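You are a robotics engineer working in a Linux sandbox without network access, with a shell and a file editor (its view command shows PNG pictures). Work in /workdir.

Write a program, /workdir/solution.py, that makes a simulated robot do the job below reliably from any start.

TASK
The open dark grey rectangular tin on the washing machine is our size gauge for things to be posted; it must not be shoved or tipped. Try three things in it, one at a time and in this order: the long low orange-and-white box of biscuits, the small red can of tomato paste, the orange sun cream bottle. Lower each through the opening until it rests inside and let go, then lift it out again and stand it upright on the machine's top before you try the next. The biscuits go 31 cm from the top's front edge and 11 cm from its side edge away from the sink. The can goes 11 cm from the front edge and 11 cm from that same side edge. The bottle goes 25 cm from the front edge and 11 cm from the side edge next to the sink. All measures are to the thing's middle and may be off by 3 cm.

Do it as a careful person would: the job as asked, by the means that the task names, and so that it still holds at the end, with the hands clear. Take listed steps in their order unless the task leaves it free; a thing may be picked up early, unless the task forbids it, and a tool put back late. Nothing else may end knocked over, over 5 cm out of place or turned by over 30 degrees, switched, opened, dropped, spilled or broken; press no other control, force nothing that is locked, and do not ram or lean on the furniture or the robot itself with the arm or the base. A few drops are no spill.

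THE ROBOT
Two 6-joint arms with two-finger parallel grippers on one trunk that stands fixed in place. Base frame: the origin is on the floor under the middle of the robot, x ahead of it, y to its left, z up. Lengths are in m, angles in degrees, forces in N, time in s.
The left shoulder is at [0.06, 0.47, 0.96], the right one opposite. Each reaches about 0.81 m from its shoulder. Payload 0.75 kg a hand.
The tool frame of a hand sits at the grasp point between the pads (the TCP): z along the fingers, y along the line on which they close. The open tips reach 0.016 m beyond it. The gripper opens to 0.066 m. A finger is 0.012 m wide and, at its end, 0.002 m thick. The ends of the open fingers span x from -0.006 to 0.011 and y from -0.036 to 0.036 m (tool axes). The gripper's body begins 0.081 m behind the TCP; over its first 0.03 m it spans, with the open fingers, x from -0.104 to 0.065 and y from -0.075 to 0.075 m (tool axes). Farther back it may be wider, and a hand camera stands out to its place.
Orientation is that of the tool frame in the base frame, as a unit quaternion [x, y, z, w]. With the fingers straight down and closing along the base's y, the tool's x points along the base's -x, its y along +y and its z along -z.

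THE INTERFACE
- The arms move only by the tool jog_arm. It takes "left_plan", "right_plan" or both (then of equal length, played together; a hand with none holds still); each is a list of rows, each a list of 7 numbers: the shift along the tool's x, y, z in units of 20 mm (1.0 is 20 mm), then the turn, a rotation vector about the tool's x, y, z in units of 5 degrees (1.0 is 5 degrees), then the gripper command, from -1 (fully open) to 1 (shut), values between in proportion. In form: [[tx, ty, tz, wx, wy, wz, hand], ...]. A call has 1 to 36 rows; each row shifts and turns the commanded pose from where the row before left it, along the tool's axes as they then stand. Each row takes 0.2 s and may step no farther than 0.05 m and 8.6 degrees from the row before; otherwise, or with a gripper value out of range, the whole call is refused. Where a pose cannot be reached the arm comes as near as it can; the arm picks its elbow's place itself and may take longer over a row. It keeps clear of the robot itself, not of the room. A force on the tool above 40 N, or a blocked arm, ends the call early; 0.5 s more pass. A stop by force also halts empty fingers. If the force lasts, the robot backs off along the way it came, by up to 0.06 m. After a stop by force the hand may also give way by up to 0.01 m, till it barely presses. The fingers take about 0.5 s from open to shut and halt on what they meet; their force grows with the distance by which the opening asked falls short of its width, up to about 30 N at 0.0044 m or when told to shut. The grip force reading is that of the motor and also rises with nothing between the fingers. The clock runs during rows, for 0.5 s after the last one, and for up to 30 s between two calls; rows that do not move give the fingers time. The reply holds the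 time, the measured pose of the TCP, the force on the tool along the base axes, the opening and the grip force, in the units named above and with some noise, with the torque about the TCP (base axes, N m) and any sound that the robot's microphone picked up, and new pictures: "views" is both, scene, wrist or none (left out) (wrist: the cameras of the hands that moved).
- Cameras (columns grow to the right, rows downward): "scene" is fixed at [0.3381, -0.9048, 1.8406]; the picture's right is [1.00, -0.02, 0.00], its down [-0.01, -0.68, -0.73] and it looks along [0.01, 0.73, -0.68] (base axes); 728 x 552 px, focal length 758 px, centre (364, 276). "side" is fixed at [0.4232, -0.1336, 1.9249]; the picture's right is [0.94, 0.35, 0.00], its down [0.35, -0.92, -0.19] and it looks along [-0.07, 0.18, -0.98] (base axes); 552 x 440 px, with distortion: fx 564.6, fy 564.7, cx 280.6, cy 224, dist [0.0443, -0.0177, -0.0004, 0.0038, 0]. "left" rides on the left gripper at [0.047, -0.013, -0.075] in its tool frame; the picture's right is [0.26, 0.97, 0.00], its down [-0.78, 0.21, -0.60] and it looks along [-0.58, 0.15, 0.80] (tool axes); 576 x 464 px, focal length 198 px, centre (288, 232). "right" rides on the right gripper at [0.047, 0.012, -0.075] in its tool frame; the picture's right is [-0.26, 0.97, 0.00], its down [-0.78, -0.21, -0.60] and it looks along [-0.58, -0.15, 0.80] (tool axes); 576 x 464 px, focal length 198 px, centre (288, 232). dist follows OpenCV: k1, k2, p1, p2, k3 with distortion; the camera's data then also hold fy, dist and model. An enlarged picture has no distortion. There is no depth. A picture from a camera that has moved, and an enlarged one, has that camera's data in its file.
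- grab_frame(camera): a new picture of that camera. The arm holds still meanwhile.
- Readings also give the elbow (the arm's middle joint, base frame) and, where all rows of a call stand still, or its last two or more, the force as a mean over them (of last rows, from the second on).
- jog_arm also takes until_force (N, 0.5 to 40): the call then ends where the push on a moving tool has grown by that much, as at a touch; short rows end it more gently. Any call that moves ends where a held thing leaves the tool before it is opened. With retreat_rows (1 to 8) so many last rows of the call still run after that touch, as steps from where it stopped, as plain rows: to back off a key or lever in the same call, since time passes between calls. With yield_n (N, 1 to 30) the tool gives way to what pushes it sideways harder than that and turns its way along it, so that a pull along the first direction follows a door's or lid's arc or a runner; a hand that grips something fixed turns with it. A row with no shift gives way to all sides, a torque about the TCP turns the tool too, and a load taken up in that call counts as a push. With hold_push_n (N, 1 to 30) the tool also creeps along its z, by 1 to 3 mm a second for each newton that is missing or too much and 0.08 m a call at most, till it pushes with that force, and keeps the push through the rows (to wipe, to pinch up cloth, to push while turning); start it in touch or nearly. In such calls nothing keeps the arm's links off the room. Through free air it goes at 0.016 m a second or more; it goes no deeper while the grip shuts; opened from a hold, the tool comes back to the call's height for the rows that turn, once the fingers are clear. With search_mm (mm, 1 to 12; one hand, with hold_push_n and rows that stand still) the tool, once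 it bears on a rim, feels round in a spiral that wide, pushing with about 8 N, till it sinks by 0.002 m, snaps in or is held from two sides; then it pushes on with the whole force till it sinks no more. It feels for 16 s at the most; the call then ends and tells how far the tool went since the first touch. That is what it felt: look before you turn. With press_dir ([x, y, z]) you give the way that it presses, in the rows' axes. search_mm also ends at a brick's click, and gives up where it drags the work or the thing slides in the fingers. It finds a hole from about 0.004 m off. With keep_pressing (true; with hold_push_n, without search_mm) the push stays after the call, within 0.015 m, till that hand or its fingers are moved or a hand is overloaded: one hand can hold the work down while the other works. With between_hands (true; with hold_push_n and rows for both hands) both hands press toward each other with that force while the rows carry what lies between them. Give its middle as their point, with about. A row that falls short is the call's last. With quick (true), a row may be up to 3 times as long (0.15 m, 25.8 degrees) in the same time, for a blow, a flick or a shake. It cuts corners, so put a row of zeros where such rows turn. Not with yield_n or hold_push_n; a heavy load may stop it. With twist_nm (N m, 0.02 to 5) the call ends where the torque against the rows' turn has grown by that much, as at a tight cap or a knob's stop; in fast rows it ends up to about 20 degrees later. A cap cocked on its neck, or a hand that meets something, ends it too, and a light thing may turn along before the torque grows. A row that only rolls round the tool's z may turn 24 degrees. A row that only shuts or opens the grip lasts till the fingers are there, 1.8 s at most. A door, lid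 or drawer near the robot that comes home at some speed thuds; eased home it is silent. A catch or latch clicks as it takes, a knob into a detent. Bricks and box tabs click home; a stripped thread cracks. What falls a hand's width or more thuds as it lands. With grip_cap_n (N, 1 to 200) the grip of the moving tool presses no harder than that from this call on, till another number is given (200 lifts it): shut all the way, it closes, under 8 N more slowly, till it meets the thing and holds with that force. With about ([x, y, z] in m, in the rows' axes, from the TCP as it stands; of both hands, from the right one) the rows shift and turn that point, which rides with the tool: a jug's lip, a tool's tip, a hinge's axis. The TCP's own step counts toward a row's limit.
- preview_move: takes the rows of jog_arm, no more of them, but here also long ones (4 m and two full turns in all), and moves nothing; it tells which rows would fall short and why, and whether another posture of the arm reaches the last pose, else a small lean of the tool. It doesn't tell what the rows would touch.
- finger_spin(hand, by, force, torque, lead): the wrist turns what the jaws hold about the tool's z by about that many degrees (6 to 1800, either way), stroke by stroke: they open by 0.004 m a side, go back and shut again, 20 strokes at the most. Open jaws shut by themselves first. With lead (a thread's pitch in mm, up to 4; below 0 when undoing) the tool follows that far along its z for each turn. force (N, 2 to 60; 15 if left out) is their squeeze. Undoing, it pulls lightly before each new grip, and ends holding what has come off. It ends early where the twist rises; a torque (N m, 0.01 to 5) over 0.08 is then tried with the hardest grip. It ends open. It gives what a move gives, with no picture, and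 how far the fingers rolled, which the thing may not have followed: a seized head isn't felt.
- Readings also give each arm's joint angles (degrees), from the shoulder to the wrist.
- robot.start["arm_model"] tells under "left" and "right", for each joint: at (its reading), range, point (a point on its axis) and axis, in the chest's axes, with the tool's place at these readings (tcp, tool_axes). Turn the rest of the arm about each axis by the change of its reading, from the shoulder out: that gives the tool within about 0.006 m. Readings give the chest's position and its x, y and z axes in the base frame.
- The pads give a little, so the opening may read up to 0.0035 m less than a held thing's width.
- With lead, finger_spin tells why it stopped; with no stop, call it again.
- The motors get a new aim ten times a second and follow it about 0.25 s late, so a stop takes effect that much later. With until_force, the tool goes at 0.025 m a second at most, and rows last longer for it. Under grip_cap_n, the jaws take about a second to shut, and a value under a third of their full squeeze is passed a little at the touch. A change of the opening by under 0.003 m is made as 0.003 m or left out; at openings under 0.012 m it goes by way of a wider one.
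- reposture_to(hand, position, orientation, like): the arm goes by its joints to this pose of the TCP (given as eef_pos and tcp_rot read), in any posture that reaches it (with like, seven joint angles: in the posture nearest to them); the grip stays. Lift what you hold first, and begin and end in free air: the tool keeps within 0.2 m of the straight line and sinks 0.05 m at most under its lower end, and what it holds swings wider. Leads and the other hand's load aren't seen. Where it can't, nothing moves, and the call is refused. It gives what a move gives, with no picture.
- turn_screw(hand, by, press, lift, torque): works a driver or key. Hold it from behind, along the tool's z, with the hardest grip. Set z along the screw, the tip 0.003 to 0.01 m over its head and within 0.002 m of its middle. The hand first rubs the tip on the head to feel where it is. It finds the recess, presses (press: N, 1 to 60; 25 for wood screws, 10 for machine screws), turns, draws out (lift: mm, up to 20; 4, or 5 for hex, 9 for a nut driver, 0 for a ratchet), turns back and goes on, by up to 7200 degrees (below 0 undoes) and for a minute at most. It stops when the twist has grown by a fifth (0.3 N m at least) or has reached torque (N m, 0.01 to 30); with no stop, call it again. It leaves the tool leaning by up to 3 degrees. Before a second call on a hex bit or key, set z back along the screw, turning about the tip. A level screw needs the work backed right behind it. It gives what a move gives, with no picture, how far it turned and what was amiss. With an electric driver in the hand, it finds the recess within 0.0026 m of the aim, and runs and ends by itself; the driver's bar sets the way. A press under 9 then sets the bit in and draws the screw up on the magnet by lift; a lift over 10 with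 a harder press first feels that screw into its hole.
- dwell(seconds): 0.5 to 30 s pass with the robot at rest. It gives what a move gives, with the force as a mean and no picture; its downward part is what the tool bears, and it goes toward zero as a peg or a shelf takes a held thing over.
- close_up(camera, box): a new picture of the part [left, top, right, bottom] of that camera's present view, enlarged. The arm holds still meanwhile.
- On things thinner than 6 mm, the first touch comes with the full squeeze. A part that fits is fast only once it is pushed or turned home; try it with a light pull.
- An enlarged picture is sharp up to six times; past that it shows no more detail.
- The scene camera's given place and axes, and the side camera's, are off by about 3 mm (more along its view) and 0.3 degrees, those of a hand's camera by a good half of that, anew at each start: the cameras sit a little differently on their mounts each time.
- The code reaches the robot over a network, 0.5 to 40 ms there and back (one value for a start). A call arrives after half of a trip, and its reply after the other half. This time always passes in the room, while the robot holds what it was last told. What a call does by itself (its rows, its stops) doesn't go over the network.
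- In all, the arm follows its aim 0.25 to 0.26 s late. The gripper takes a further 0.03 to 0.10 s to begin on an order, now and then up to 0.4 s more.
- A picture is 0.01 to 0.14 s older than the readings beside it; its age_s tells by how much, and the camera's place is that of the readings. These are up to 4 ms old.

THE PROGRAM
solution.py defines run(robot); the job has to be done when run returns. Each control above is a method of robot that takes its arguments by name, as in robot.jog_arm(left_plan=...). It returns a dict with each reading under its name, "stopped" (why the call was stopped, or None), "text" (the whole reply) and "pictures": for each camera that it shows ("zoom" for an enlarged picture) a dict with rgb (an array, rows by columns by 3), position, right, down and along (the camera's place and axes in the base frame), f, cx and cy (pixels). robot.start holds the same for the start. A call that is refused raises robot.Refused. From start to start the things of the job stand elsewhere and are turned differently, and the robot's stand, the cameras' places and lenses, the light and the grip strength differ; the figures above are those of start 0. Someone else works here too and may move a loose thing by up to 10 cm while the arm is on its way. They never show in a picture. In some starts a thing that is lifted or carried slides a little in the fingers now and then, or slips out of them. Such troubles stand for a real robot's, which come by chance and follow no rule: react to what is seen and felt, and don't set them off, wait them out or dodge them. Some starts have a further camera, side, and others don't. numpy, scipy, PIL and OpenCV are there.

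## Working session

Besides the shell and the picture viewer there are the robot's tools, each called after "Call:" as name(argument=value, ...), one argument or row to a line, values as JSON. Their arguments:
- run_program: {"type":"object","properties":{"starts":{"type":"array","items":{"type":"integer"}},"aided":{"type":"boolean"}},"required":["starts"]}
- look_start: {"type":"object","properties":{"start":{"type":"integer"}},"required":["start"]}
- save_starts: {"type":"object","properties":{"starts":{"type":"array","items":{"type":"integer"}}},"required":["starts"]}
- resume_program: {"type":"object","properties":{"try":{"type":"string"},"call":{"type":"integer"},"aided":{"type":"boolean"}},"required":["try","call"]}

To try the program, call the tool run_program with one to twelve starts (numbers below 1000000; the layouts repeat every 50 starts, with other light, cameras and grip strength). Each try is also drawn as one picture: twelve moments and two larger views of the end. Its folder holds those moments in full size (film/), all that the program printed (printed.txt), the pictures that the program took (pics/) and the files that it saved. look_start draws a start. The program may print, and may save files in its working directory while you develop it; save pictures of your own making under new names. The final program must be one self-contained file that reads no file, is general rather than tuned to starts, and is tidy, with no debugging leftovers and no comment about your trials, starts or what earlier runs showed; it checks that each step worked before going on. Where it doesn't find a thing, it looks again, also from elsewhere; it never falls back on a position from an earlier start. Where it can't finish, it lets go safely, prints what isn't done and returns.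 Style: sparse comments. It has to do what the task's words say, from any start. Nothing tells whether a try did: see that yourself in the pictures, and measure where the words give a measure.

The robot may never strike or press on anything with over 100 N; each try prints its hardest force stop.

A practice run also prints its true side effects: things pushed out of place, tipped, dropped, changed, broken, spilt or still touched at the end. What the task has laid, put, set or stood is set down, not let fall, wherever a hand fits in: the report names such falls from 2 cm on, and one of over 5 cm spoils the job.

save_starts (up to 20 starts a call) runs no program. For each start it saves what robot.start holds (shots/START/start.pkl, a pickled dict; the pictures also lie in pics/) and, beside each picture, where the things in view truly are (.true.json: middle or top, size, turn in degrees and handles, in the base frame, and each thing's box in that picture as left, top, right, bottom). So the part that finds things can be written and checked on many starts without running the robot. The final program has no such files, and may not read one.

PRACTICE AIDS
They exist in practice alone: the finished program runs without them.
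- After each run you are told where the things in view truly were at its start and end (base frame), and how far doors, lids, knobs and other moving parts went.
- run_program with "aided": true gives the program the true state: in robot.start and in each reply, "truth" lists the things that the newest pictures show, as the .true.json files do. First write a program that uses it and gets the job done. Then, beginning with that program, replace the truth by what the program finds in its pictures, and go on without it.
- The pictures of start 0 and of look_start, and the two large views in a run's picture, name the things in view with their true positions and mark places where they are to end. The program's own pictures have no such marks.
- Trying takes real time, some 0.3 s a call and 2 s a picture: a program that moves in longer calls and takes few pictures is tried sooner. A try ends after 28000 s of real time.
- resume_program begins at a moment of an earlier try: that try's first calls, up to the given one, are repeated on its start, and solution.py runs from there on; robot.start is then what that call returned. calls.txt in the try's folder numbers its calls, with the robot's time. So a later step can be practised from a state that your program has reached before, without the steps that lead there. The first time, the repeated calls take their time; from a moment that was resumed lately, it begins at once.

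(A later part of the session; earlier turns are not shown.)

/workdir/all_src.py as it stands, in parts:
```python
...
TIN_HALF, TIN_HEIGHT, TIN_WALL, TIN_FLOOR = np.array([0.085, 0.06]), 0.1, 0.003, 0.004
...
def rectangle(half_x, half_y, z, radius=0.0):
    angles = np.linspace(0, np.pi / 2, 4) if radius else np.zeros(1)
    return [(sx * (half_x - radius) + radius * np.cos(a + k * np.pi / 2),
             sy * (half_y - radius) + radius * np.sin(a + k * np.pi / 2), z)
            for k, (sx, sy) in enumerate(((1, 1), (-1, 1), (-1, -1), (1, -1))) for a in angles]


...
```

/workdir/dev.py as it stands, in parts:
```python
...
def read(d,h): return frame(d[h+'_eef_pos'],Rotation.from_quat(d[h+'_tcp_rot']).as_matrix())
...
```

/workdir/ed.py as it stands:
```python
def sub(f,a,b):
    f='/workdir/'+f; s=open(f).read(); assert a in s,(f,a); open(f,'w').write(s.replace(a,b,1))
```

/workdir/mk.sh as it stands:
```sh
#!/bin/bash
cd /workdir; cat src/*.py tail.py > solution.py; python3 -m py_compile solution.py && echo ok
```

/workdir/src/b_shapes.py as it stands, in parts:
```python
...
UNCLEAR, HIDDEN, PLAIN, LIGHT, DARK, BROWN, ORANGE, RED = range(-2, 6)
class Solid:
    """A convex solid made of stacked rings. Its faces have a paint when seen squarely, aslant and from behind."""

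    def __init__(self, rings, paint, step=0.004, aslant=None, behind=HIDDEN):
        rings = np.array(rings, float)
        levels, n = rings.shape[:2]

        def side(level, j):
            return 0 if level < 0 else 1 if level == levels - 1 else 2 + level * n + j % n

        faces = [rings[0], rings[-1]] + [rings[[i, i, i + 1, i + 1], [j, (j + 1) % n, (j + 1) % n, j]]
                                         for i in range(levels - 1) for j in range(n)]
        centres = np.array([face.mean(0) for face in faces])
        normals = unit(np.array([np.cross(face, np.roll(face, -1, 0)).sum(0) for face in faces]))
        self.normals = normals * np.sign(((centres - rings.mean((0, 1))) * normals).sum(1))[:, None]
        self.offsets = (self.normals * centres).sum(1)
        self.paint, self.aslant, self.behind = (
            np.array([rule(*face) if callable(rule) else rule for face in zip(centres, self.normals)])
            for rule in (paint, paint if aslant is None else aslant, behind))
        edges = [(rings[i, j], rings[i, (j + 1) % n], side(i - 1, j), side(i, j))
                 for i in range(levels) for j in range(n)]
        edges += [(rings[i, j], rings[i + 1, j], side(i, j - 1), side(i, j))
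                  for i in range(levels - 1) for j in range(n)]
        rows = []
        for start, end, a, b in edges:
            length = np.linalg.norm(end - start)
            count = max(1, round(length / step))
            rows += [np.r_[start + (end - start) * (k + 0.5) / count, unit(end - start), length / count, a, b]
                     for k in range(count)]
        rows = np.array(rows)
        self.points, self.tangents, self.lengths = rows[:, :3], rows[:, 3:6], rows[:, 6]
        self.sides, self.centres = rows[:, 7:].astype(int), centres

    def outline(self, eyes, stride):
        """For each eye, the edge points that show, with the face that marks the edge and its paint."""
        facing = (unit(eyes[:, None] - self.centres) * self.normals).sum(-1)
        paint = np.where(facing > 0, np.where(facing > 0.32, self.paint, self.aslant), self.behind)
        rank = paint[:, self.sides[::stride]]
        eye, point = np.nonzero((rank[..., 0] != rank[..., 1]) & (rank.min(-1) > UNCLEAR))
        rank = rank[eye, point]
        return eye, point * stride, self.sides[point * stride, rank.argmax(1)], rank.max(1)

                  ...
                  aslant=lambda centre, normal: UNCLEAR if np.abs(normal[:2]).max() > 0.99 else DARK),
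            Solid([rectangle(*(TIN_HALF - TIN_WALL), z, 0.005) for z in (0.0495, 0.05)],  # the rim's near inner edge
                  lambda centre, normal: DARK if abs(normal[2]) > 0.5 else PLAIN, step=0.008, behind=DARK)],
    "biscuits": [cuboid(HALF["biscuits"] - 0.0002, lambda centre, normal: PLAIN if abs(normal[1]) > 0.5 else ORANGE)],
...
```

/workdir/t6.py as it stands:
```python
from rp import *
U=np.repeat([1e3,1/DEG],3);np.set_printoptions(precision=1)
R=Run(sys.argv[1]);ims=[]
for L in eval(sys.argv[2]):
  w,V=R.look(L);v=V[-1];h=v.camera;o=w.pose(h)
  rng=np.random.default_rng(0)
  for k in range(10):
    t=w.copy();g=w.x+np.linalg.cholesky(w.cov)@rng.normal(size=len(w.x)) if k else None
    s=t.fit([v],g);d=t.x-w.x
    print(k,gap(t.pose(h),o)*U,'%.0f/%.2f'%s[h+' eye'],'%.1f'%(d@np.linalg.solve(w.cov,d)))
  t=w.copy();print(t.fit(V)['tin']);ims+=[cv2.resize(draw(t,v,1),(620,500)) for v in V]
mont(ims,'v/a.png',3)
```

View /workdir/v/a.png

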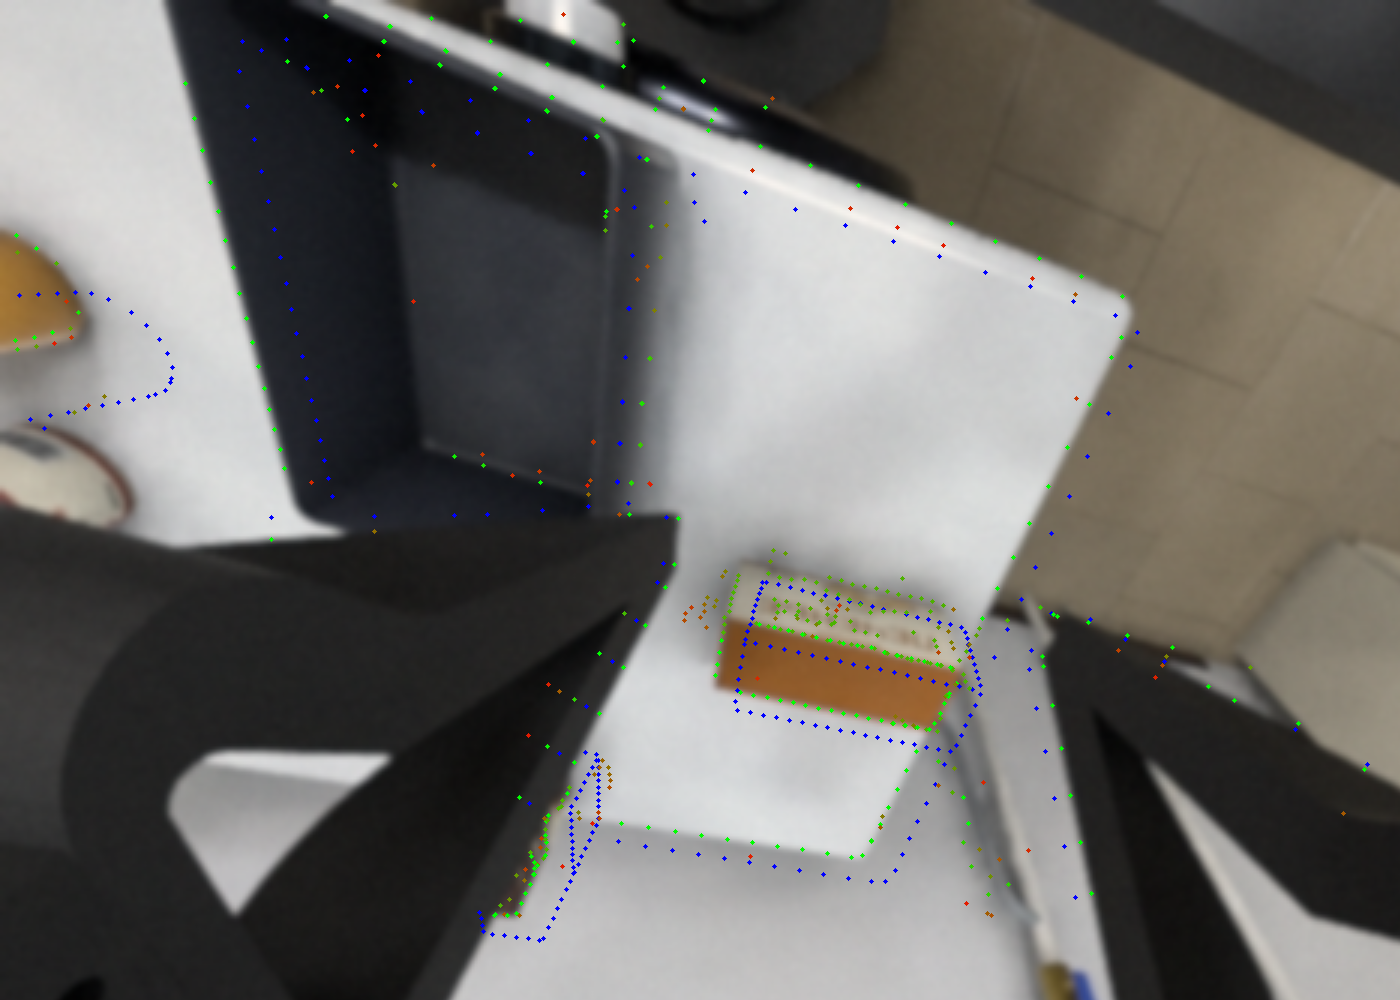

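```bash
cd /workdir; export OMP_NUM_THREADS=1 OPENBLAS_NUM_THREADS=1; python3 - <<'E'
from ed import sub
f='src/b_shapes.py'
sub(f,"step=0.004, aslant=None, behind=HIDDEN):","step=0.004, aslant=None):")
sub(f,'''        self.paint, self.aslant, self.behind = (
            np.array([rule(*face) if callable(rule) else rule for face in zip(centres, self.normals)])
            for rule in (paint, paint if aslant is None else aslant, behind))
''','''        self.paint, self.aslant = (
            np.array([rule(*face) if callable(rule) else rule for face in zip(centres, self.normals)])
            for rule in (paint, paint if aslant is None else aslant))
''')
sub(f,"self.aslant), self.behind)","self.aslant), HIDDEN)")
sub(f,'''when seen squarely, aslant and from behind."""''','''when seen squarely and one when seen aslant."""''')
s=open(f).read();i=s.index(",\n            Solid([rectangle(*(TIN_HALF - TIN_WALL)");j=s.index("behind=DARK)]")
open(f,'w').write(s[:i]+"]"+s[j+len("behind=DARK)]"):])
E
python3 t6.py 007 "[1,2]"; ./mk.sh
```

```text
0 [ 2.8 -0.9 -1.1  3.  -2.2  2.2] 19/0.94 5.7
1 [ 2.8 -1.3 -1.1  3.  -2.2  2.2] 19/0.93 6.0
2 [ 2.8 -7.8  0.9 -1.8 -2.1  1.3] 27/0.38 6.6
3 [-8.4  6.1 -1.6  2.2  1.7 -8.8] 22/0.11 9.5
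4 [ 2.2  0.2 -0.8  2.7 -2.3  2.2] 22/0.87 6.1
5 [ 1.9 -0.8 -1.1  3.  -2.3  2.2] 21/0.93 6.3
6 [ 1.7 -3.9 -2.   2.9 -2.3  2.1] 21/0.94 5.3
7 [ 2.8 -0.9 -1.1  2.9 -2.2  2.2] 19/0.94 5.7
8 [ 2.7 -0.8 -1.   2.9 -2.2  2.2] 19/0.93 5.7
9 [ 2.8 -0.9 -1.   3.  -2.2  2.2] 19/0.93 5.8
(np.float64(28.114168123536743), np.float64(0.9632513436199037))
0 [ 1.   5.5 -5.2 -3.2 -4.8  0.1] 22/0.86 9.1
1 [ 0.5  5.7 -5.3 -3.2 -4.8  0.1] 22/0.86 8.8
2 [  1.6   9.6 -17.5  -2.1  -3.1  -1. ] 22/0.37 9.2
3 [ 0.9  5.7 -5.3 -3.2 -4.8  0.1] 22/0.86 9.3
4 [ 1.1  5.6 -5.4 -3.2 -4.8  0.1] 22/0.87 9.2
5 [ 3.   6.7  6.2  2.9  1.2 -3.6] 22/0.20 3.7
6 [ 0.5  9.1  3.8  2.6  0.5 -3.8] 24/0.19 4.0
7 [ 0.8  5.5 -5.  -3.2 -4.8  0.1] 22/0.88 9.4
8 [ 1.1  3.5 -4.5 -2.8 -4.7  0.2] 22/0.84 8.1
9 [  0.7 -13.9  -7.8  -6.4  -4.7  -2.9] 20/0.20 10.2
(np.float64(22.354029143386093), np.float64(0.9672952979366735))
ok
```

Call:
run_program(
  starts=[0,19,7,15],
  aided=true,
)

```text
start 0: the program ran to its end; ended at 402 s after 495 calls; force stops 3, the hardest at 40 N; side effects: sun cream is still touched; picture: runs/008_start0/film.png
truly, at the start (base frame, m): box of biscuits middle [0.48, 0.264, 0.857], turned -90.0 degrees; dark box top [0.355, 0.076, 0.824], turned 178.0 degrees; washer top top [0.504, 0.074, 0.82], turned 180.0 degrees; tin middle [0.505, -0.171, 0.855], turned 127.0 degrees; sun cream bottle middle [0.406, -0.148, 0.895], turned -48.0 degrees; biscuit tin middle [0.355, 0.076, 0.87], turned 178.0 degrees; washing machine soap drawer middle [0.323, 0.252, 0.714], slid to 0.0 (shut 0.0, open 0.15); washing machine no-spin key middle [0.258, -0.094, 0.695], slid to -0.0 (shut 0.0, open 0.003); washing machine start key middle [0.258, -0.13, 0.695], slid to -0.0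 (shut 0.0, open 0.003); washing machine cold wash key middle [0.258, -0.058, 0.695], slid to -0.0 (shut 0.0, open 0.003); washing machine programme dial middle [0.248, 0.059, 0.724], turned to 0.0 degrees (shut 0.0, open 315.0); washing machine power key middle [0.258, -0.166, 0.695], slid to -0.0 (shut 0.0, open 0.003); box of cocoa middle [0.68, 0.07, 0.877], turned 180.0 degrees; drinking water tap lever middle [0.535, -0.42, 0.926], turned to 0.0 degrees (shut 0.0, open 80.0)
truly, at the end (base frame, m): box of biscuits middle [0.573, 0.252, 0.857], turned -44.0 degrees; dark box top [0.355, 0.077, 0.824], turned 178.0 degrees; washer top top [0.504, 0.074, 0.82], turned 180.0 degrees; tin middle [0.374, 0.251, 0.855], turned -30.0 degrees; sun cream bottle middle [0.434, -0.006, 1.026], turned -17.0 degrees; biscuit tin middle [0.355, 0.077, 0.87], turned 178.0 degrees; box of cocoa middle [0.68, 0.07, 0.877], turned 180.0 degrees; washing machine programme dial middle [0.248, 0.059, 0.724], turned to 0.0 degrees (shut 0.0, open 315.0); drinking water tap lever middle [0.535, -0.42, 0.926], turned to 0.0 degrees (shut 0.0, open 80.0)
truly, parts that move: washing machine soap drawer slides from 0 (shut) to 150 (open) mm: 0 at the start, 0 to 0 on the way, 0 at the end; washing machine no-spin key slides from 0 (shut) to 3 (open) mm: -0 at the start, -0 to -0 on the way, -0 at the end; washing machine start key slides from 0 (shut) to 3 (open) mm: -0 at the start, -0 to -0 on the way, -0 at the end; washing machine cold wash key slides from 0 (shut) to 3 (open) mm: -0 at the start, -0 to -0 on the way, -0 at the end; washing machine programme dial turns from 0 (shut) to 315 (open) degrees: 0 at the start, 0 to 0 on the way, 0 at the end; washing machine power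 key slides from 0 (shut) to 3 (open) mm: -0 at the start, -0 to -0 on the way, -0 at the end; drinking water tap lever turns from 0 (shut) to 80 (open) degrees: 0 at the start, 0 to 0 on the way, 0 at the end; washer water valve turns from 0 (shut) to 90 (open) degrees: 90 at the start, 90 to 90 on the way, 90 at the end
!! 397.7 stopped in row 9 (right hand): the force on the tool passed its limit at 40 N (the readings are from after the stop); the commanded pose is now the measured one ['stops so far: 1, the hardest at 40 N', 'stopped in row 9 (right hand): the force on the tool passed its limit at 40 N (the readings are from after the stop); the commanded pose is now the measured o
!! 399.4 stopped in row 6 (right hand): the force on the tool passed its limit at 40 N (the readings are from after the stop); the commanded pose is now the measured one ['stops so far: 2, the hardest at 40 N', 'stopped in row 6 (right hand): the force on the tool passed its limit at 40 N (the readings are from after the stop); the commanded pose is now the measured o
!! 401.7 stopped in row 9 (right hand): the force on the tool passed its limit at 40 N (the readings are from after the stop); the commanded pose is now the measured one ['stops so far: 3, the hardest at 40 N', 'stopped in row 9 (right hand): the force on the tool passed its limit at 40 N (the readings are from after the stop); the commanded pose is now the measured o
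Setback with the bottle: the right arm was stopped on its way
Traceback (most recent call last):
  File "solution.py", line 1278, in gauge
    self.set_down(move)
    ~~~~~~~~~~~~~^^^^^^
  File "solution.py", line 1225, in set_down
    arm.travel(goal(), entry + SAG)
    ~~~~~~~~~~^^^^^^^^^^^^^^^^^^^^^
  File "solution.py", line 1043, in travel
    raise Setback(f"the {self.hand} arm was stopped on its way")
<run_path>.Setback: the right arm was stopped on its way

During handling of the above exception, another exception occurred:

Traceback (most recent call last):
  File "solution.py", line 1376, in run
    try: _run(SPY)
         ~~~~^^^^^
  File "solution.py", line 1302, in run
    if not job.gauge(name):
           ~~~~~~~~~^^^^^^
  File "solution.py", line 1286, in gauge
    self.recover()
    ~~~~~~~~~~~~^^
  File "solution.py", line 1292, in recover
    raise RuntimeError("holding")
RuntimeError: holding

start 19: the program ran to its end; ended at 197 s after 225 calls; force stops 8, the hardest at 40 N; side effects: biscuits pack is still touched; picture: runs/008_start19/film.png
truly, at the start (base frame, m): box of biscuits middle [0.372, 0.156, 0.857], turned -90.0 degrees; dark box top [0.552, -0.016, 0.824], turned -170.0 degrees; washer top top [0.504, 0.024, 0.82], turned 180.0 degrees; tin middle [0.538, -0.204, 0.855], turned 12.0 degrees; sun cream bottle middle [0.356, -0.177, 0.895], turned -61.0 degrees; biscuit tin middle [0.552, -0.016, 0.87], turned -170.0 degrees; washing machine programme dial middle [0.248, 0.009, 0.724], turned to 0.0 degrees (shut 0.0, open 315.0); washing machine cold wash key middle [0.258, -0.108, 0.695], slid to -0.0 (shut 0.0, open 0.003); washing machine soap drawer middle [0.323, 0.202, 0.714], slid to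 0.0 (shut 0.0, open 0.15); washing machine no-spin key middle [0.258, -0.144, 0.695], slid to -0.0 (shut 0.0, open 0.003); washing machine start key middle [0.258, -0.18, 0.695], slid to -0.0 (shut 0.0, open 0.003); washing machine power key middle [0.258, -0.216, 0.695], slid to -0.0 (shut 0.0, open 0.003)
truly, at the end (base frame, m): box of biscuits middle [0.502, -0.001, 0.987], turned -154.0 degrees; dark box top [0.552, -0.016, 0.824], turned -170.0 degrees; washer top top [0.504, 0.024, 0.82], turned 180.0 degrees; tin middle [0.538, -0.204, 0.855], turned 12.0 degrees; sun cream bottle middle [0.356, -0.177, 0.895], turned -61.0 degrees; biscuit tin middle [0.552, -0.016, 0.87], turned -170.0 degrees; box of cocoa middle [0.71, -0.026, 0.877], turned 180.0 degrees; washing machine programme dial middle [0.248, 0.009, 0.724], turned to 0.0 degrees (shut 0.0, open 315.0)
truly, parts that move: washing machine programme dial turns from 0 (shut) to 315 (open) degrees: 0 at the start, 0 to 0 on the way, 0 at the end; washing machine cold wash key slides from 0 (shut) to 3 (open) mm: -0 at the start, -0 to -0 on the way, -0 at the end; washing machine soap drawer slides from 0 (shut) to 150 (open) mm: 0 at the start, 0 to 0 on the way, 0 at the end; washing machine no-spin key slides from 0 (shut) to 3 (open) mm: -0 at the start, -0 to -0 on the way, -0 at the end; washing machine start key slides from 0 (shut) to 3 (open) mm: -0 at the start, -0 to -0 on the way, -0 at the end; washing machine power key slides from 0 (shut) to 3 (open) mm: -0 at the start, -0 to -0 on the way, -0 at the end
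 far: 4, the hardest at 40 N']
!! 189.4 None ['stops so far: 4, the hardest at 40 N']
!! 190.2 stopped in row 1 (right hand): the force on the tool passed its limit at 40 N (the readings are from after the stop); the commanded pose is now the measured one ['stops so far: 5, the hardest at 40 N', 'stopped in row 1 (right hand): the force on the tool passed its limit at 40 N (the readings are from after the stop); the commanded pose is now the measured o
!! 192.8 stopped in row 4 (right hand): the force on the tool passed its limit at 40 N (the readings are from after the stop); the commanded pose is now the measured one ['stops so far: 6, the hardest at 40 N', 'stopped in row 4 (right hand): the force on the tool passed its limit at 40 N (the readings are from after the stop); the commanded pose is now the measured o
!! 194.3 stopped in row 5 (right hand): the force on the tool passed its limit at 40 N (the readings are from after the stop); the commanded pose is now the measured one ['stops so far: 7, the hardest at 40 N', 'stopped in row 5 (right hand): the force on the tool passed its limit at 40 N (the readings are from after the stop); the commanded pose is now the measured o
!! 196.5 stopped in row 9 (right hand): the force on the tool passed its limit at 40 N (the readings are from after the stop); the commanded pose is now the measured one ['stops so far: 8, the hardest at 40 N', 'stopped in row 9 (right hand): the force on the tool passed its limit at 40 N (the readings are from after the stop); the commanded pose is now the measured o
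Setback with the biscuits: the right arm was stopped on its way
Traceback (most recent call last):
  File "solution.py", line 1278, in gauge
    self.set_down(move)
    ~~~~~~~~~~~~~^^^^^^
  File "solution.py", line 1225, in set_down
    arm.travel(goal(), entry + SAG)
    ~~~~~~~~~~^^^^^^^^^^^^^^^^^^^^^
  File "solution.py", line 1043, in travel
    raise Setback(f"the {self.hand} arm was stopped on its way")
<run_path>.Setback: the right arm was stopped on its way

During handling of the above exception, another exception occurred:

Traceback (most recent call last):
  File "solution.py", line 1376, in run
    try: _run(SPY)
         ~~~~^^^^^
  File "solution.py", line 1302, in run
    if not job.gauge(name):
           ~~~~~~~~~^^^^^^
  File "solution.py", line 1286, in gauge
    self.recover()
    ~~~~~~~~~~~~^^
  File "solution.py", line 1292, in recover
    raise RuntimeError("holding")
RuntimeError: holding

start 7: the program ran to its end; ended at 216 s after 232 calls; force stops 10, the hardest at 40 N; side effects: tomato paste tin is still touched; picture: runs/008_start7/film.png
truly, at the start (base frame, m): box of biscuits middle [0.421, 0.337, 0.857], turned -90.0 degrees; dark box top [0.532, 0.115, 0.824], turned 19.0 degrees; washer top top [0.504, 0.125, 0.82], turned -180.0 degrees; tin middle [0.609, -0.113, 0.855], turned 74.0 degrees; sun cream bottle middle [0.301, -0.143, 0.895], turned -49.0 degrees; biscuit tin middle [0.532, 0.115, 0.87], turned 19.0 degrees; washing machine programme dial middle [0.248, 0.11, 0.724], turned to 0.0 degrees (shut 0.0, open 315.0); washing machine soap drawer middle [0.323, 0.302, 0.714], slid to 0.0 (shut 0.0, open 0.15); washing machine no-spin key middle [0.258, -0.043, 0.695], slid to -0.0 (shut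 0.0, open 0.003); washing machine start key middle [0.258, -0.079, 0.695], slid to -0.0 (shut 0.0, open 0.003); washing machine cold wash key middle [0.258, -0.007, 0.695], slid to -0.0 (shut 0.0, open 0.003); washing machine power key middle [0.258, -0.115, 0.695], slid to -0.0 (shut 0.0, open 0.003); drinking water tap lever middle [0.535, -0.37, 0.926], turned to 0.0 degrees (shut 0.0, open 80.0)
truly, at the end (base frame, m): box of biscuits middle [0.575, 0.306, 0.857], turned -16.0 degrees; dark box top [0.532, 0.115, 0.824], turned 19.0 degrees; washer top top [0.504, 0.125, 0.82], turned -180.0 degrees; tin middle [0.414, 0.115, 0.975], turned 135.0 degrees; sun cream bottle middle [0.301, -0.143, 0.895], turned -49.0 degrees; biscuit tin middle [0.532, 0.115, 0.87], turned 19.0 degrees; washing machine programme dial middle [0.248, 0.11, 0.724], turned to 0.0 degrees (shut 0.0, open 315.0); box of cocoa middle [0.71, 0.066, 0.877], turned -180.0 degrees; washing machine soap drawer middle [0.323, 0.302, 0.714], slid to 0.0 (shut 0.0, open 0.15); washing machine cold wash key middle [0.258, -0.007, 0.695], slid to -0.0 (shut 0.0, open 0.003); washing machine no-spin key middle [0.258, -0.043, 0.695], slid to -0.0 (shut 0.0, open 0.003); washing machine start key middle [0.258, -0.079, 0.695], slid to -0.0 (shut 0.0, open 0.003); washing machine power key middle [0.258, -0.115, 0.695], slid to -0.0 (shut 0.0, open 0.003)
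truly, parts that move: washing machine programme dial turns from 0 (shut) to 315 (open) degrees: 0 at the start, 0 to 0 on the way, 0 at the end; washing machine soap drawer slides from 0 (shut) to 150 (open) mm: 0 at the start, 0 to 0 on the way, 0 at the end; washing machine no-spin key slides from 0 (shut) to 3 (open) mm: -0 at the start, -0 to -0 on the way, -0 at the end; washing machine start key slides from 0 (shut) to 3 (open) mm: -0 at the start, -0 to -0 on the way, -0 at the end; washing machine cold wash key slides from 0 (shut) to 3 (open) mm: -0 at the start, -0 to -0 on the way, -0 at the end; washing machine power key slides from 0 (shut) to 3 (open) mm: -0 at the start, -0 to -0 on the way, -0 at the end; drinking water tap lever turns from 0 (shut) to 80 (open) degrees: 0 at the start, 0 to 0 on the way, 0 at the end; washer water valve turns from 0 (shut) to 90 (open) degrees: 90 at the start, 90 to 90 on the way, 90 at the end
e hardest at 40 N']
!! 198.8 None ['stops so far: 7, the hardest at 40 N']
!! 199.6 None ['stops so far: 7, the hardest at 40 N']
!! 200.3 None ['stops so far: 7, the hardest at 40 N']
!! 201.0 None ['stops so far: 7, the hardest at 40 N']
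!! 201.7 None ['stops so far: 7, the hardest at 40 N']
!! 203.9 None ['stops so far: 7, the hardest at 40 N']
!! 204.8 None ['stops so far: 7, the hardest at 40 N']
!! 205.6 None ['stops so far: 7, the hardest at 40 N']
!! 209.9 stopped in row 10 (right hand): the force on the tool passed its limit at 40 N (the readings are from after the stop); the commanded pose is now the measured one ['stops so far: 8, the hardest at 40 N', 'stopped in row 10 (right hand): the force on the tool passed its limit at 40 N (the readings are from after the stop); the commanded pose is now the measured 
!! 211.8 stopped in row 7 (right hand): the force on the tool passed its limit at 40 N (the readings are from after the stop); the commanded pose is now the measured one ['stops so far: 9, the hardest at 40 N', 'stopped in row 7 (right hand): the force on the tool passed its limit at 40 N (the readings are from after the stop); the commanded pose is now the measured o
!! 215.7 stopped in row 17 (right hand): the force on the tool passed its limit at 40 N (the readings are from after the stop); the commanded pose is now the measured one ['stops so far: 10, the hardest at 40 N', 'stopped in row 17 (right hand): the force on the tool passed its limit at 40 N (the readings are from after the stop); the commanded pose is now the measured
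Setback with the can: the right arm was stopped on its way
Traceback (most recent call last):
  File "solution.py", line 1278, in gauge
    self.set_down(move)
    ~~~~~~~~~~~~~^^^^^^
  File "solution.py", line 1225, in set_down
    arm.travel(goal(), entry + SAG)
    ~~~~~~~~~~^^^^^^^^^^^^^^^^^^^^^
  File "solution.py", line 1043, in travel
    raise Setback(f"the {self.hand} arm was stopped on its way")
<run_path>.Setback: the right arm was stopped on its way

During handling of the above exception, another exception occurred:

Traceback (most recent call last):
  File "solution.py", line 1376, in run
    try: _run(SPY)
         ~~~~^^^^^
  File "solution.py", line 1302, in run
    if not job.gauge(name):
           ~~~~~~~~~^^^^^^
  File "solution.py", line 1286, in gauge
    self.recover()
    ~~~~~~~~~~~~^^
  File "solution.py", line 1292, in recover
    raise RuntimeError("holding")
RuntimeError: holding

start 15: the program ran to its end; ended at 256 s after 264 calls; force stops 21, the hardest at 40 N; side effects: biscuits pack is still touched; box of biscuits was let fall 4 cm into its place; picture: runs/008_start15/film.png
truly, at the start (base frame, m): box of biscuits middle [0.474, 0.309, 0.857], turned -90.0 degrees; dark box top [0.526, 0.05, 0.824], turned 26.0 degrees; washer top top [0.504, 0.074, 0.82], turned 180.0 degrees; tin middle [0.506, -0.174, 0.855], turned -14.0 degrees; sun cream bottle middle [0.39, -0.174, 0.895], turned -92.0 degrees; biscuit tin middle [0.526, 0.05, 0.87], turned 26.0 degrees; washing machine soap drawer middle [0.323, 0.252, 0.714], slid to 0.0 (shut 0.0, open 0.15); washing machine programme dial middle [0.248, 0.059, 0.724], turned to 0.0 degrees (shut 0.0, open 315.0); washing machine cold wash key middle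 [0.258, -0.058, 0.695], slid to -0.0 (shut 0.0, open 0.003)
truly, at the end (base frame, m): box of biscuits middle [0.512, 0.06, 0.991], turned 17.0 degrees; dark box top [0.523, 0.053, 0.824], turned 24.0 degrees; washer top top [0.504, 0.074, 0.82], turned 180.0 degrees; tin middle [0.506, -0.174, 0.855], turned -14.0 degrees; sun cream bottle middle [0.39, -0.174, 0.895], turned -92.0 degrees; biscuit tin middle [0.523, 0.053, 0.87], turned 24.0 degrees; box of cocoa middle [0.71, 0.047, 0.877], turned 180.0 degrees; washing machine programme dial middle [0.248, 0.059, 0.724], turned to 0.0 degrees (shut 0.0, open 315.0); washing machine soap drawer middle [0.323, 0.252, 0.714], slid to 0.0 (shut 0.0, open 0.15)
truly, parts that move: washing machine soap drawer slides from 0 (shut) to 150 (open) mm: 0 at the start, 0 to 0 on the way, 0 at the end; washing machine programme dial turns from 0 (shut) to 315 (open) degrees: 0 at the start, 0 to 0 on the way, 0 at the end; washing machine cold wash key slides from 0 (shut) to 3 (open) mm: -0 at the start, -0 to -0 on the way, -0 at the end; drinking water tap lever turns from 0 (shut) to 80 (open) degrees: 0 at the start, 0 to 0 on the way, 0 at the end; washer water valve turns from 0 (shut) to 90 (open) degrees: 90 at the start, 90 to 90 on the way, 90 at the end
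s so far: 17, the hardest at 40 N']
!! 249.2 None ['stops so far: 17, the hardest at 40 N']
!! 250.3 stopped in row 1 (left hand): the force on the tool passed its limit at 40 N (the readings are from after the stop); the commanded pose is now the measured one ['stops so far: 18, the hardest at 40 N', 'stopped in row 1 (left hand): the force on the tool passed its limit at 40 N (the readings are from after the stop); the commanded pose is now the measured o
!! 253.0 stopped in row 4 (left hand): the force on the tool passed its limit at 40 N (the readings are from after the stop); the commanded pose is now the measured one ['stops so far: 19, the hardest at 40 N', 'stopped in row 4 (left hand): the force on the tool passed its limit at 40 N (the readings are from after the stop); the commanded pose is now the measured o
!! 254.3 stopped in row 4 (left hand): the force on the tool passed its limit at 40 N (the readings are from after the stop); the commanded pose is now the measured one ['stops so far: 20, the hardest at 40 N', 'stopped in row 4 (left hand): the force on the tool passed its limit at 40 N (the readings are from after the stop); the commanded pose is now the measured o
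!! 255.9 stopped in row 6 (left hand): the force on the tool passed its limit at 40 N (the readings are from after the stop); the commanded pose is now the measured one ['stops so far: 21, the hardest at 40 N', 'stopped in row 6 (left hand): the force on the tool passed its limit at 40 N (the readings are from after the stop); the commanded pose is now the measured o
Setback with the biscuits: the left arm was stopped on its way
Traceback (most recent call last):
  File "solution.py", line 1278, in gauge
    self.set_down(move)
    ~~~~~~~~~~~~~^^^^^^
  File "solution.py", line 1225, in set_down
    arm.travel(goal(), entry + SAG)
    ~~~~~~~~~~^^^^^^^^^^^^^^^^^^^^^
  File "solution.py", line 1043, in travel
    raise Setback(f"the {self.hand} arm was stopped on its way")
<run_path>.Setback: the left arm was stopped on its way

During handling of the above exception, another exception occurred:

Traceback (most recent call last):
  File "solution.py", line 1376, in run
    try: _run(SPY)
         ~~~~^^^^^
  File "solution.py", line 1302, in run
    if not job.gauge(name):
           ~~~~~~~~~^^^^^^
  File "solution.py", line 1286, in gauge
    self.recover()
    ~~~~~~~~~~~~^^
  File "solution.py", line 1292, in recover
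    raise RuntimeError("holding")
RuntimeError: holding
```

```bash
cd /workdir; ls; wc -l src/*.py tail.py; cat mk.sh; cat src/a_head.py src/b2_kin.py
```

```text
__pycache__
all_src.py
dev.py
ed.py
exp1.py
exp2.py
exp3.py
explib.py
fingfit.py
fingmed.npy
geo.py
geo2.py
geo3.py
lay.py
mk.sh
mont.py
o1.txt
o2.txt
pics
rp.py
runs
shots
solution.py
src
start0
summ.py
t1.py
t2.py
t3.py
t4.py
t5.py
t6.py
tail.py
v
  106 src/a_head.py
   42 src/b2_kin.py
  108 src/b_shapes.py
  104 src/c_vision.py
  248 src/d_world.py
  110 src/e_find.py
  221 src/f_plan.py
  148 src/g_arm.py
  220 src/h_job.py
   73 tail.py
 1380 total
#!/bin/bash
cd /workdir; cat src/*.py tail.py > solution.py; python3 -m py_compile solution.py && echo ok
"""Try the biscuits, the can and the bottle in the gauge tin, then stand each at its place on the washing machine."""
import copy
import itertools

import cv2
import numpy as np
from scipy.spatial.transform import Rotation

TOP_Z, TOP_DEPTH, TOP_WIDTH = 0.82, 0.487, 0.58
TIN_HALF, TIN_HEIGHT, TIN_WALL, TIN_FLOOR = np.array([0.085, 0.06]), 0.1, 0.003, 0.004
HALF = {  # half sizes; every thing's frame is at its middle
    "tin": np.r_[TIN_HALF, TIN_HEIGHT / 2],
    "biscuits": np.array([0.07, 0.025, 0.0375]),
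    "can": np.array([0.027, 0.027, 0.035]),
    "bottle": np.array([0.023, 0.023, 0.075]),
    "cocoa": np.array([0.04, 0.02, 0.0575]),
}
GOALS = {  # in the order of the job; x and y from the middle of the top, whose side at +y is away from the sink
    "biscuits": (0.31 - TOP_DEPTH / 2, TOP_WIDTH / 2 - 0.11),
    "can": (0.11 - TOP_DEPTH / 2, TOP_WIDTH / 2 - 0.11),
    "bottle": (0.25 - TOP_DEPTH / 2, 0.11 - TOP_WIDTH / 2),
}
ROUND = ("can", "bottle")
HANDS = ("left", "right")
OPEN = 0.066
UP = np.array([0.0, 0.0, 1.0])
DEG = np.pi / 180


# ---------------------------------------------------------------- geometry

def turn(vectors):
    return Rotation.from_rotvec(np.reshape(vectors, (-1, 3))).as_matrix().reshape(np.shape(vectors) + (3,))


def turn_vector(matrix):
    return Rotation.from_matrix(matrix).as_rotvec()


def frame(position=(0, 0, 0), axes=np.eye(3)):
    position, axes = np.asarray(position, float), np.asarray(axes, float)
    out = np.zeros(np.broadcast_shapes(position.shape[:-1], axes.shape[:-2]) + (4, 4))
    out[..., :3, :3], out[..., :3, 3], out[..., 3, 3] = axes, position, 1
    return out


def inverse(pose):
    axes = np.swapaxes(pose[..., :3, :3], -1, -2)
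    return frame(-(axes @ pose[..., :3, 3:])[..., 0], axes)


def apply(pose, points):
    return points @ np.swapaxes(pose[..., :3, :3], -1, -2) + pose[..., None, :3, 3]


def carried(poses, point):
    return (poses[..., :3, :3] @ point[..., None])[..., 0] + poses[..., :3, 3]


def nudge(pose, change):
    return frame(pose[:3, 3] + change[:3], turn(change[3:]) @ pose[:3, :3])


def gap(goal, pose):
    """The shift and the turn, in base axes, that take pose to goal."""
    return np.r_[goal[:3, 3] - pose[:3, 3], turn_vector(goal[:3, :3] @ pose[:3, :3].T)]


def unit(vectors):
    return vectors / np.maximum(np.linalg.norm(vectors, axis=-1, keepdims=True), 1e-12)


def ramp(value, low, high):
    return np.clip((value - low) / (high - low), 0, 1)


def grid(*axes):
    return np.stack(np.meshgrid(*axes, indexing="ij"), -1).reshape(-1, len(axes))


def rectangle(half_x, half_y, z, radius=0.0):
    angles = np.linspace(0, np.pi / 2, 4) if radius else np.zeros(1)
    return [(sx * (half_x - radius) + radius * np.cos(a + k * np.pi / 2),
             sy * (half_y - radius) + radius * np.sin(a + k * np.pi / 2), z)
            for k, (sx, sy) in enumerate(((1, 1), (-1, 1), (-1, -1), (1, -1))) for a in angles]


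def circle(radius, z):
    return [(radius * np.cos(a), radius * np.sin(a), z) for a in np.arange(20) * np.pi / 10]


def read_pose(reply, hand):
    return frame(reply[hand + "_eef_pos"], Rotation.from_quat(reply[hand + "_tcp_rot"]).as_matrix())


def other_hand(hand):
    return HANDS[hand == HANDS[0]]


def headings(angles):
    return turn(np.asarray(angles, float)[..., None] * UP)


BALL = unit(grid((-1, 0, 1), (-1, 0, 1), (-1, 0, 1)).astype(float))


# ---------------------------------------------------------------- arm geometry

TOOL = np.array([[0.0, 0, 1], [0, 1, 0], [-1, 0, 0]])


class Linkage:
    """One arm. Its angles: bearing, rise of the upper arm, elbow bend, forearm roll, wrist bend, wrist roll."""

    def __init__(self, model, chest):
        points = np.array(model["point"], float)
        self.shoulder = points[1] + chest
        self.upper, self.fore, self.hand = (np.linalg.norm(a - b) for a, b in (
            (points[3], points[1]), (points[5], points[3]), (np.array(model["tcp"]), points[5])))

    def stretch(self, pose):
        return np.linalg.norm(pose[..., :3, 3] - self.hand * pose[..., :3, 2] - self.shoulder, axis=-1)

    def angles(self, pose):
        x, y, z = np.moveaxis(pose[..., :3, 3] - self.hand * pose[..., :3, 2] - self.shoulder, -1, 0)
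        cosine = (x * x + y * y + z * z - self.upper ** 2 - self.fore ** 2) / (2 * self.upper * self.fore)
        bend = np.arccos(np.clip(cosine, -1, 1))
        bearing = np.arctan2(y, x)
        rise = np.arctan2(z, np.hypot(x, y)) + np.arctan2(self.fore * np.sin(bend), self.upper + self.fore * np.cos(bend))
        forearm = Rotation.from_euler("ZY", np.stack([bearing, bend - rise], -1).reshape(-1, 2)).as_matrix()
        m = np.swapaxes(forearm, 1, 2).reshape(pose.shape[:-2] + (3, 3)) @ pose[..., :3, :3] @ TOOL.T
        return np.stack([bearing, rise, bend, np.arctan2(m[..., 1, 0], -m[..., 2, 0]),
                         np.arccos(np.clip(m[..., 0, 0], -1, 1)), np.arctan2(m[..., 0, 1], m[..., 0, 2])], -1)

    def chain(self, angles):
        """The tool's pose, and each joint's axis and place."""
        axes, place, joints = np.eye(3), self.shoulder, []
        for angle, axis, length in zip(angles, np.eye(3)[[2, 1, 1, 0, 1, 0]] * [[1], [-1], [1], [1], [1], [1]],
                                       (0, self.upper, 0, self.fore, 0, self.hand)):
            joints.append((axes @ axis, place))
            axes = axes @ turn(axis * angle)
            place = place + length * axes[:, 0]
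        return frame(place, axes @ TOOL), np.array(joints)

    def pose(self, angles):
        return self.chain(angles)[0]
```

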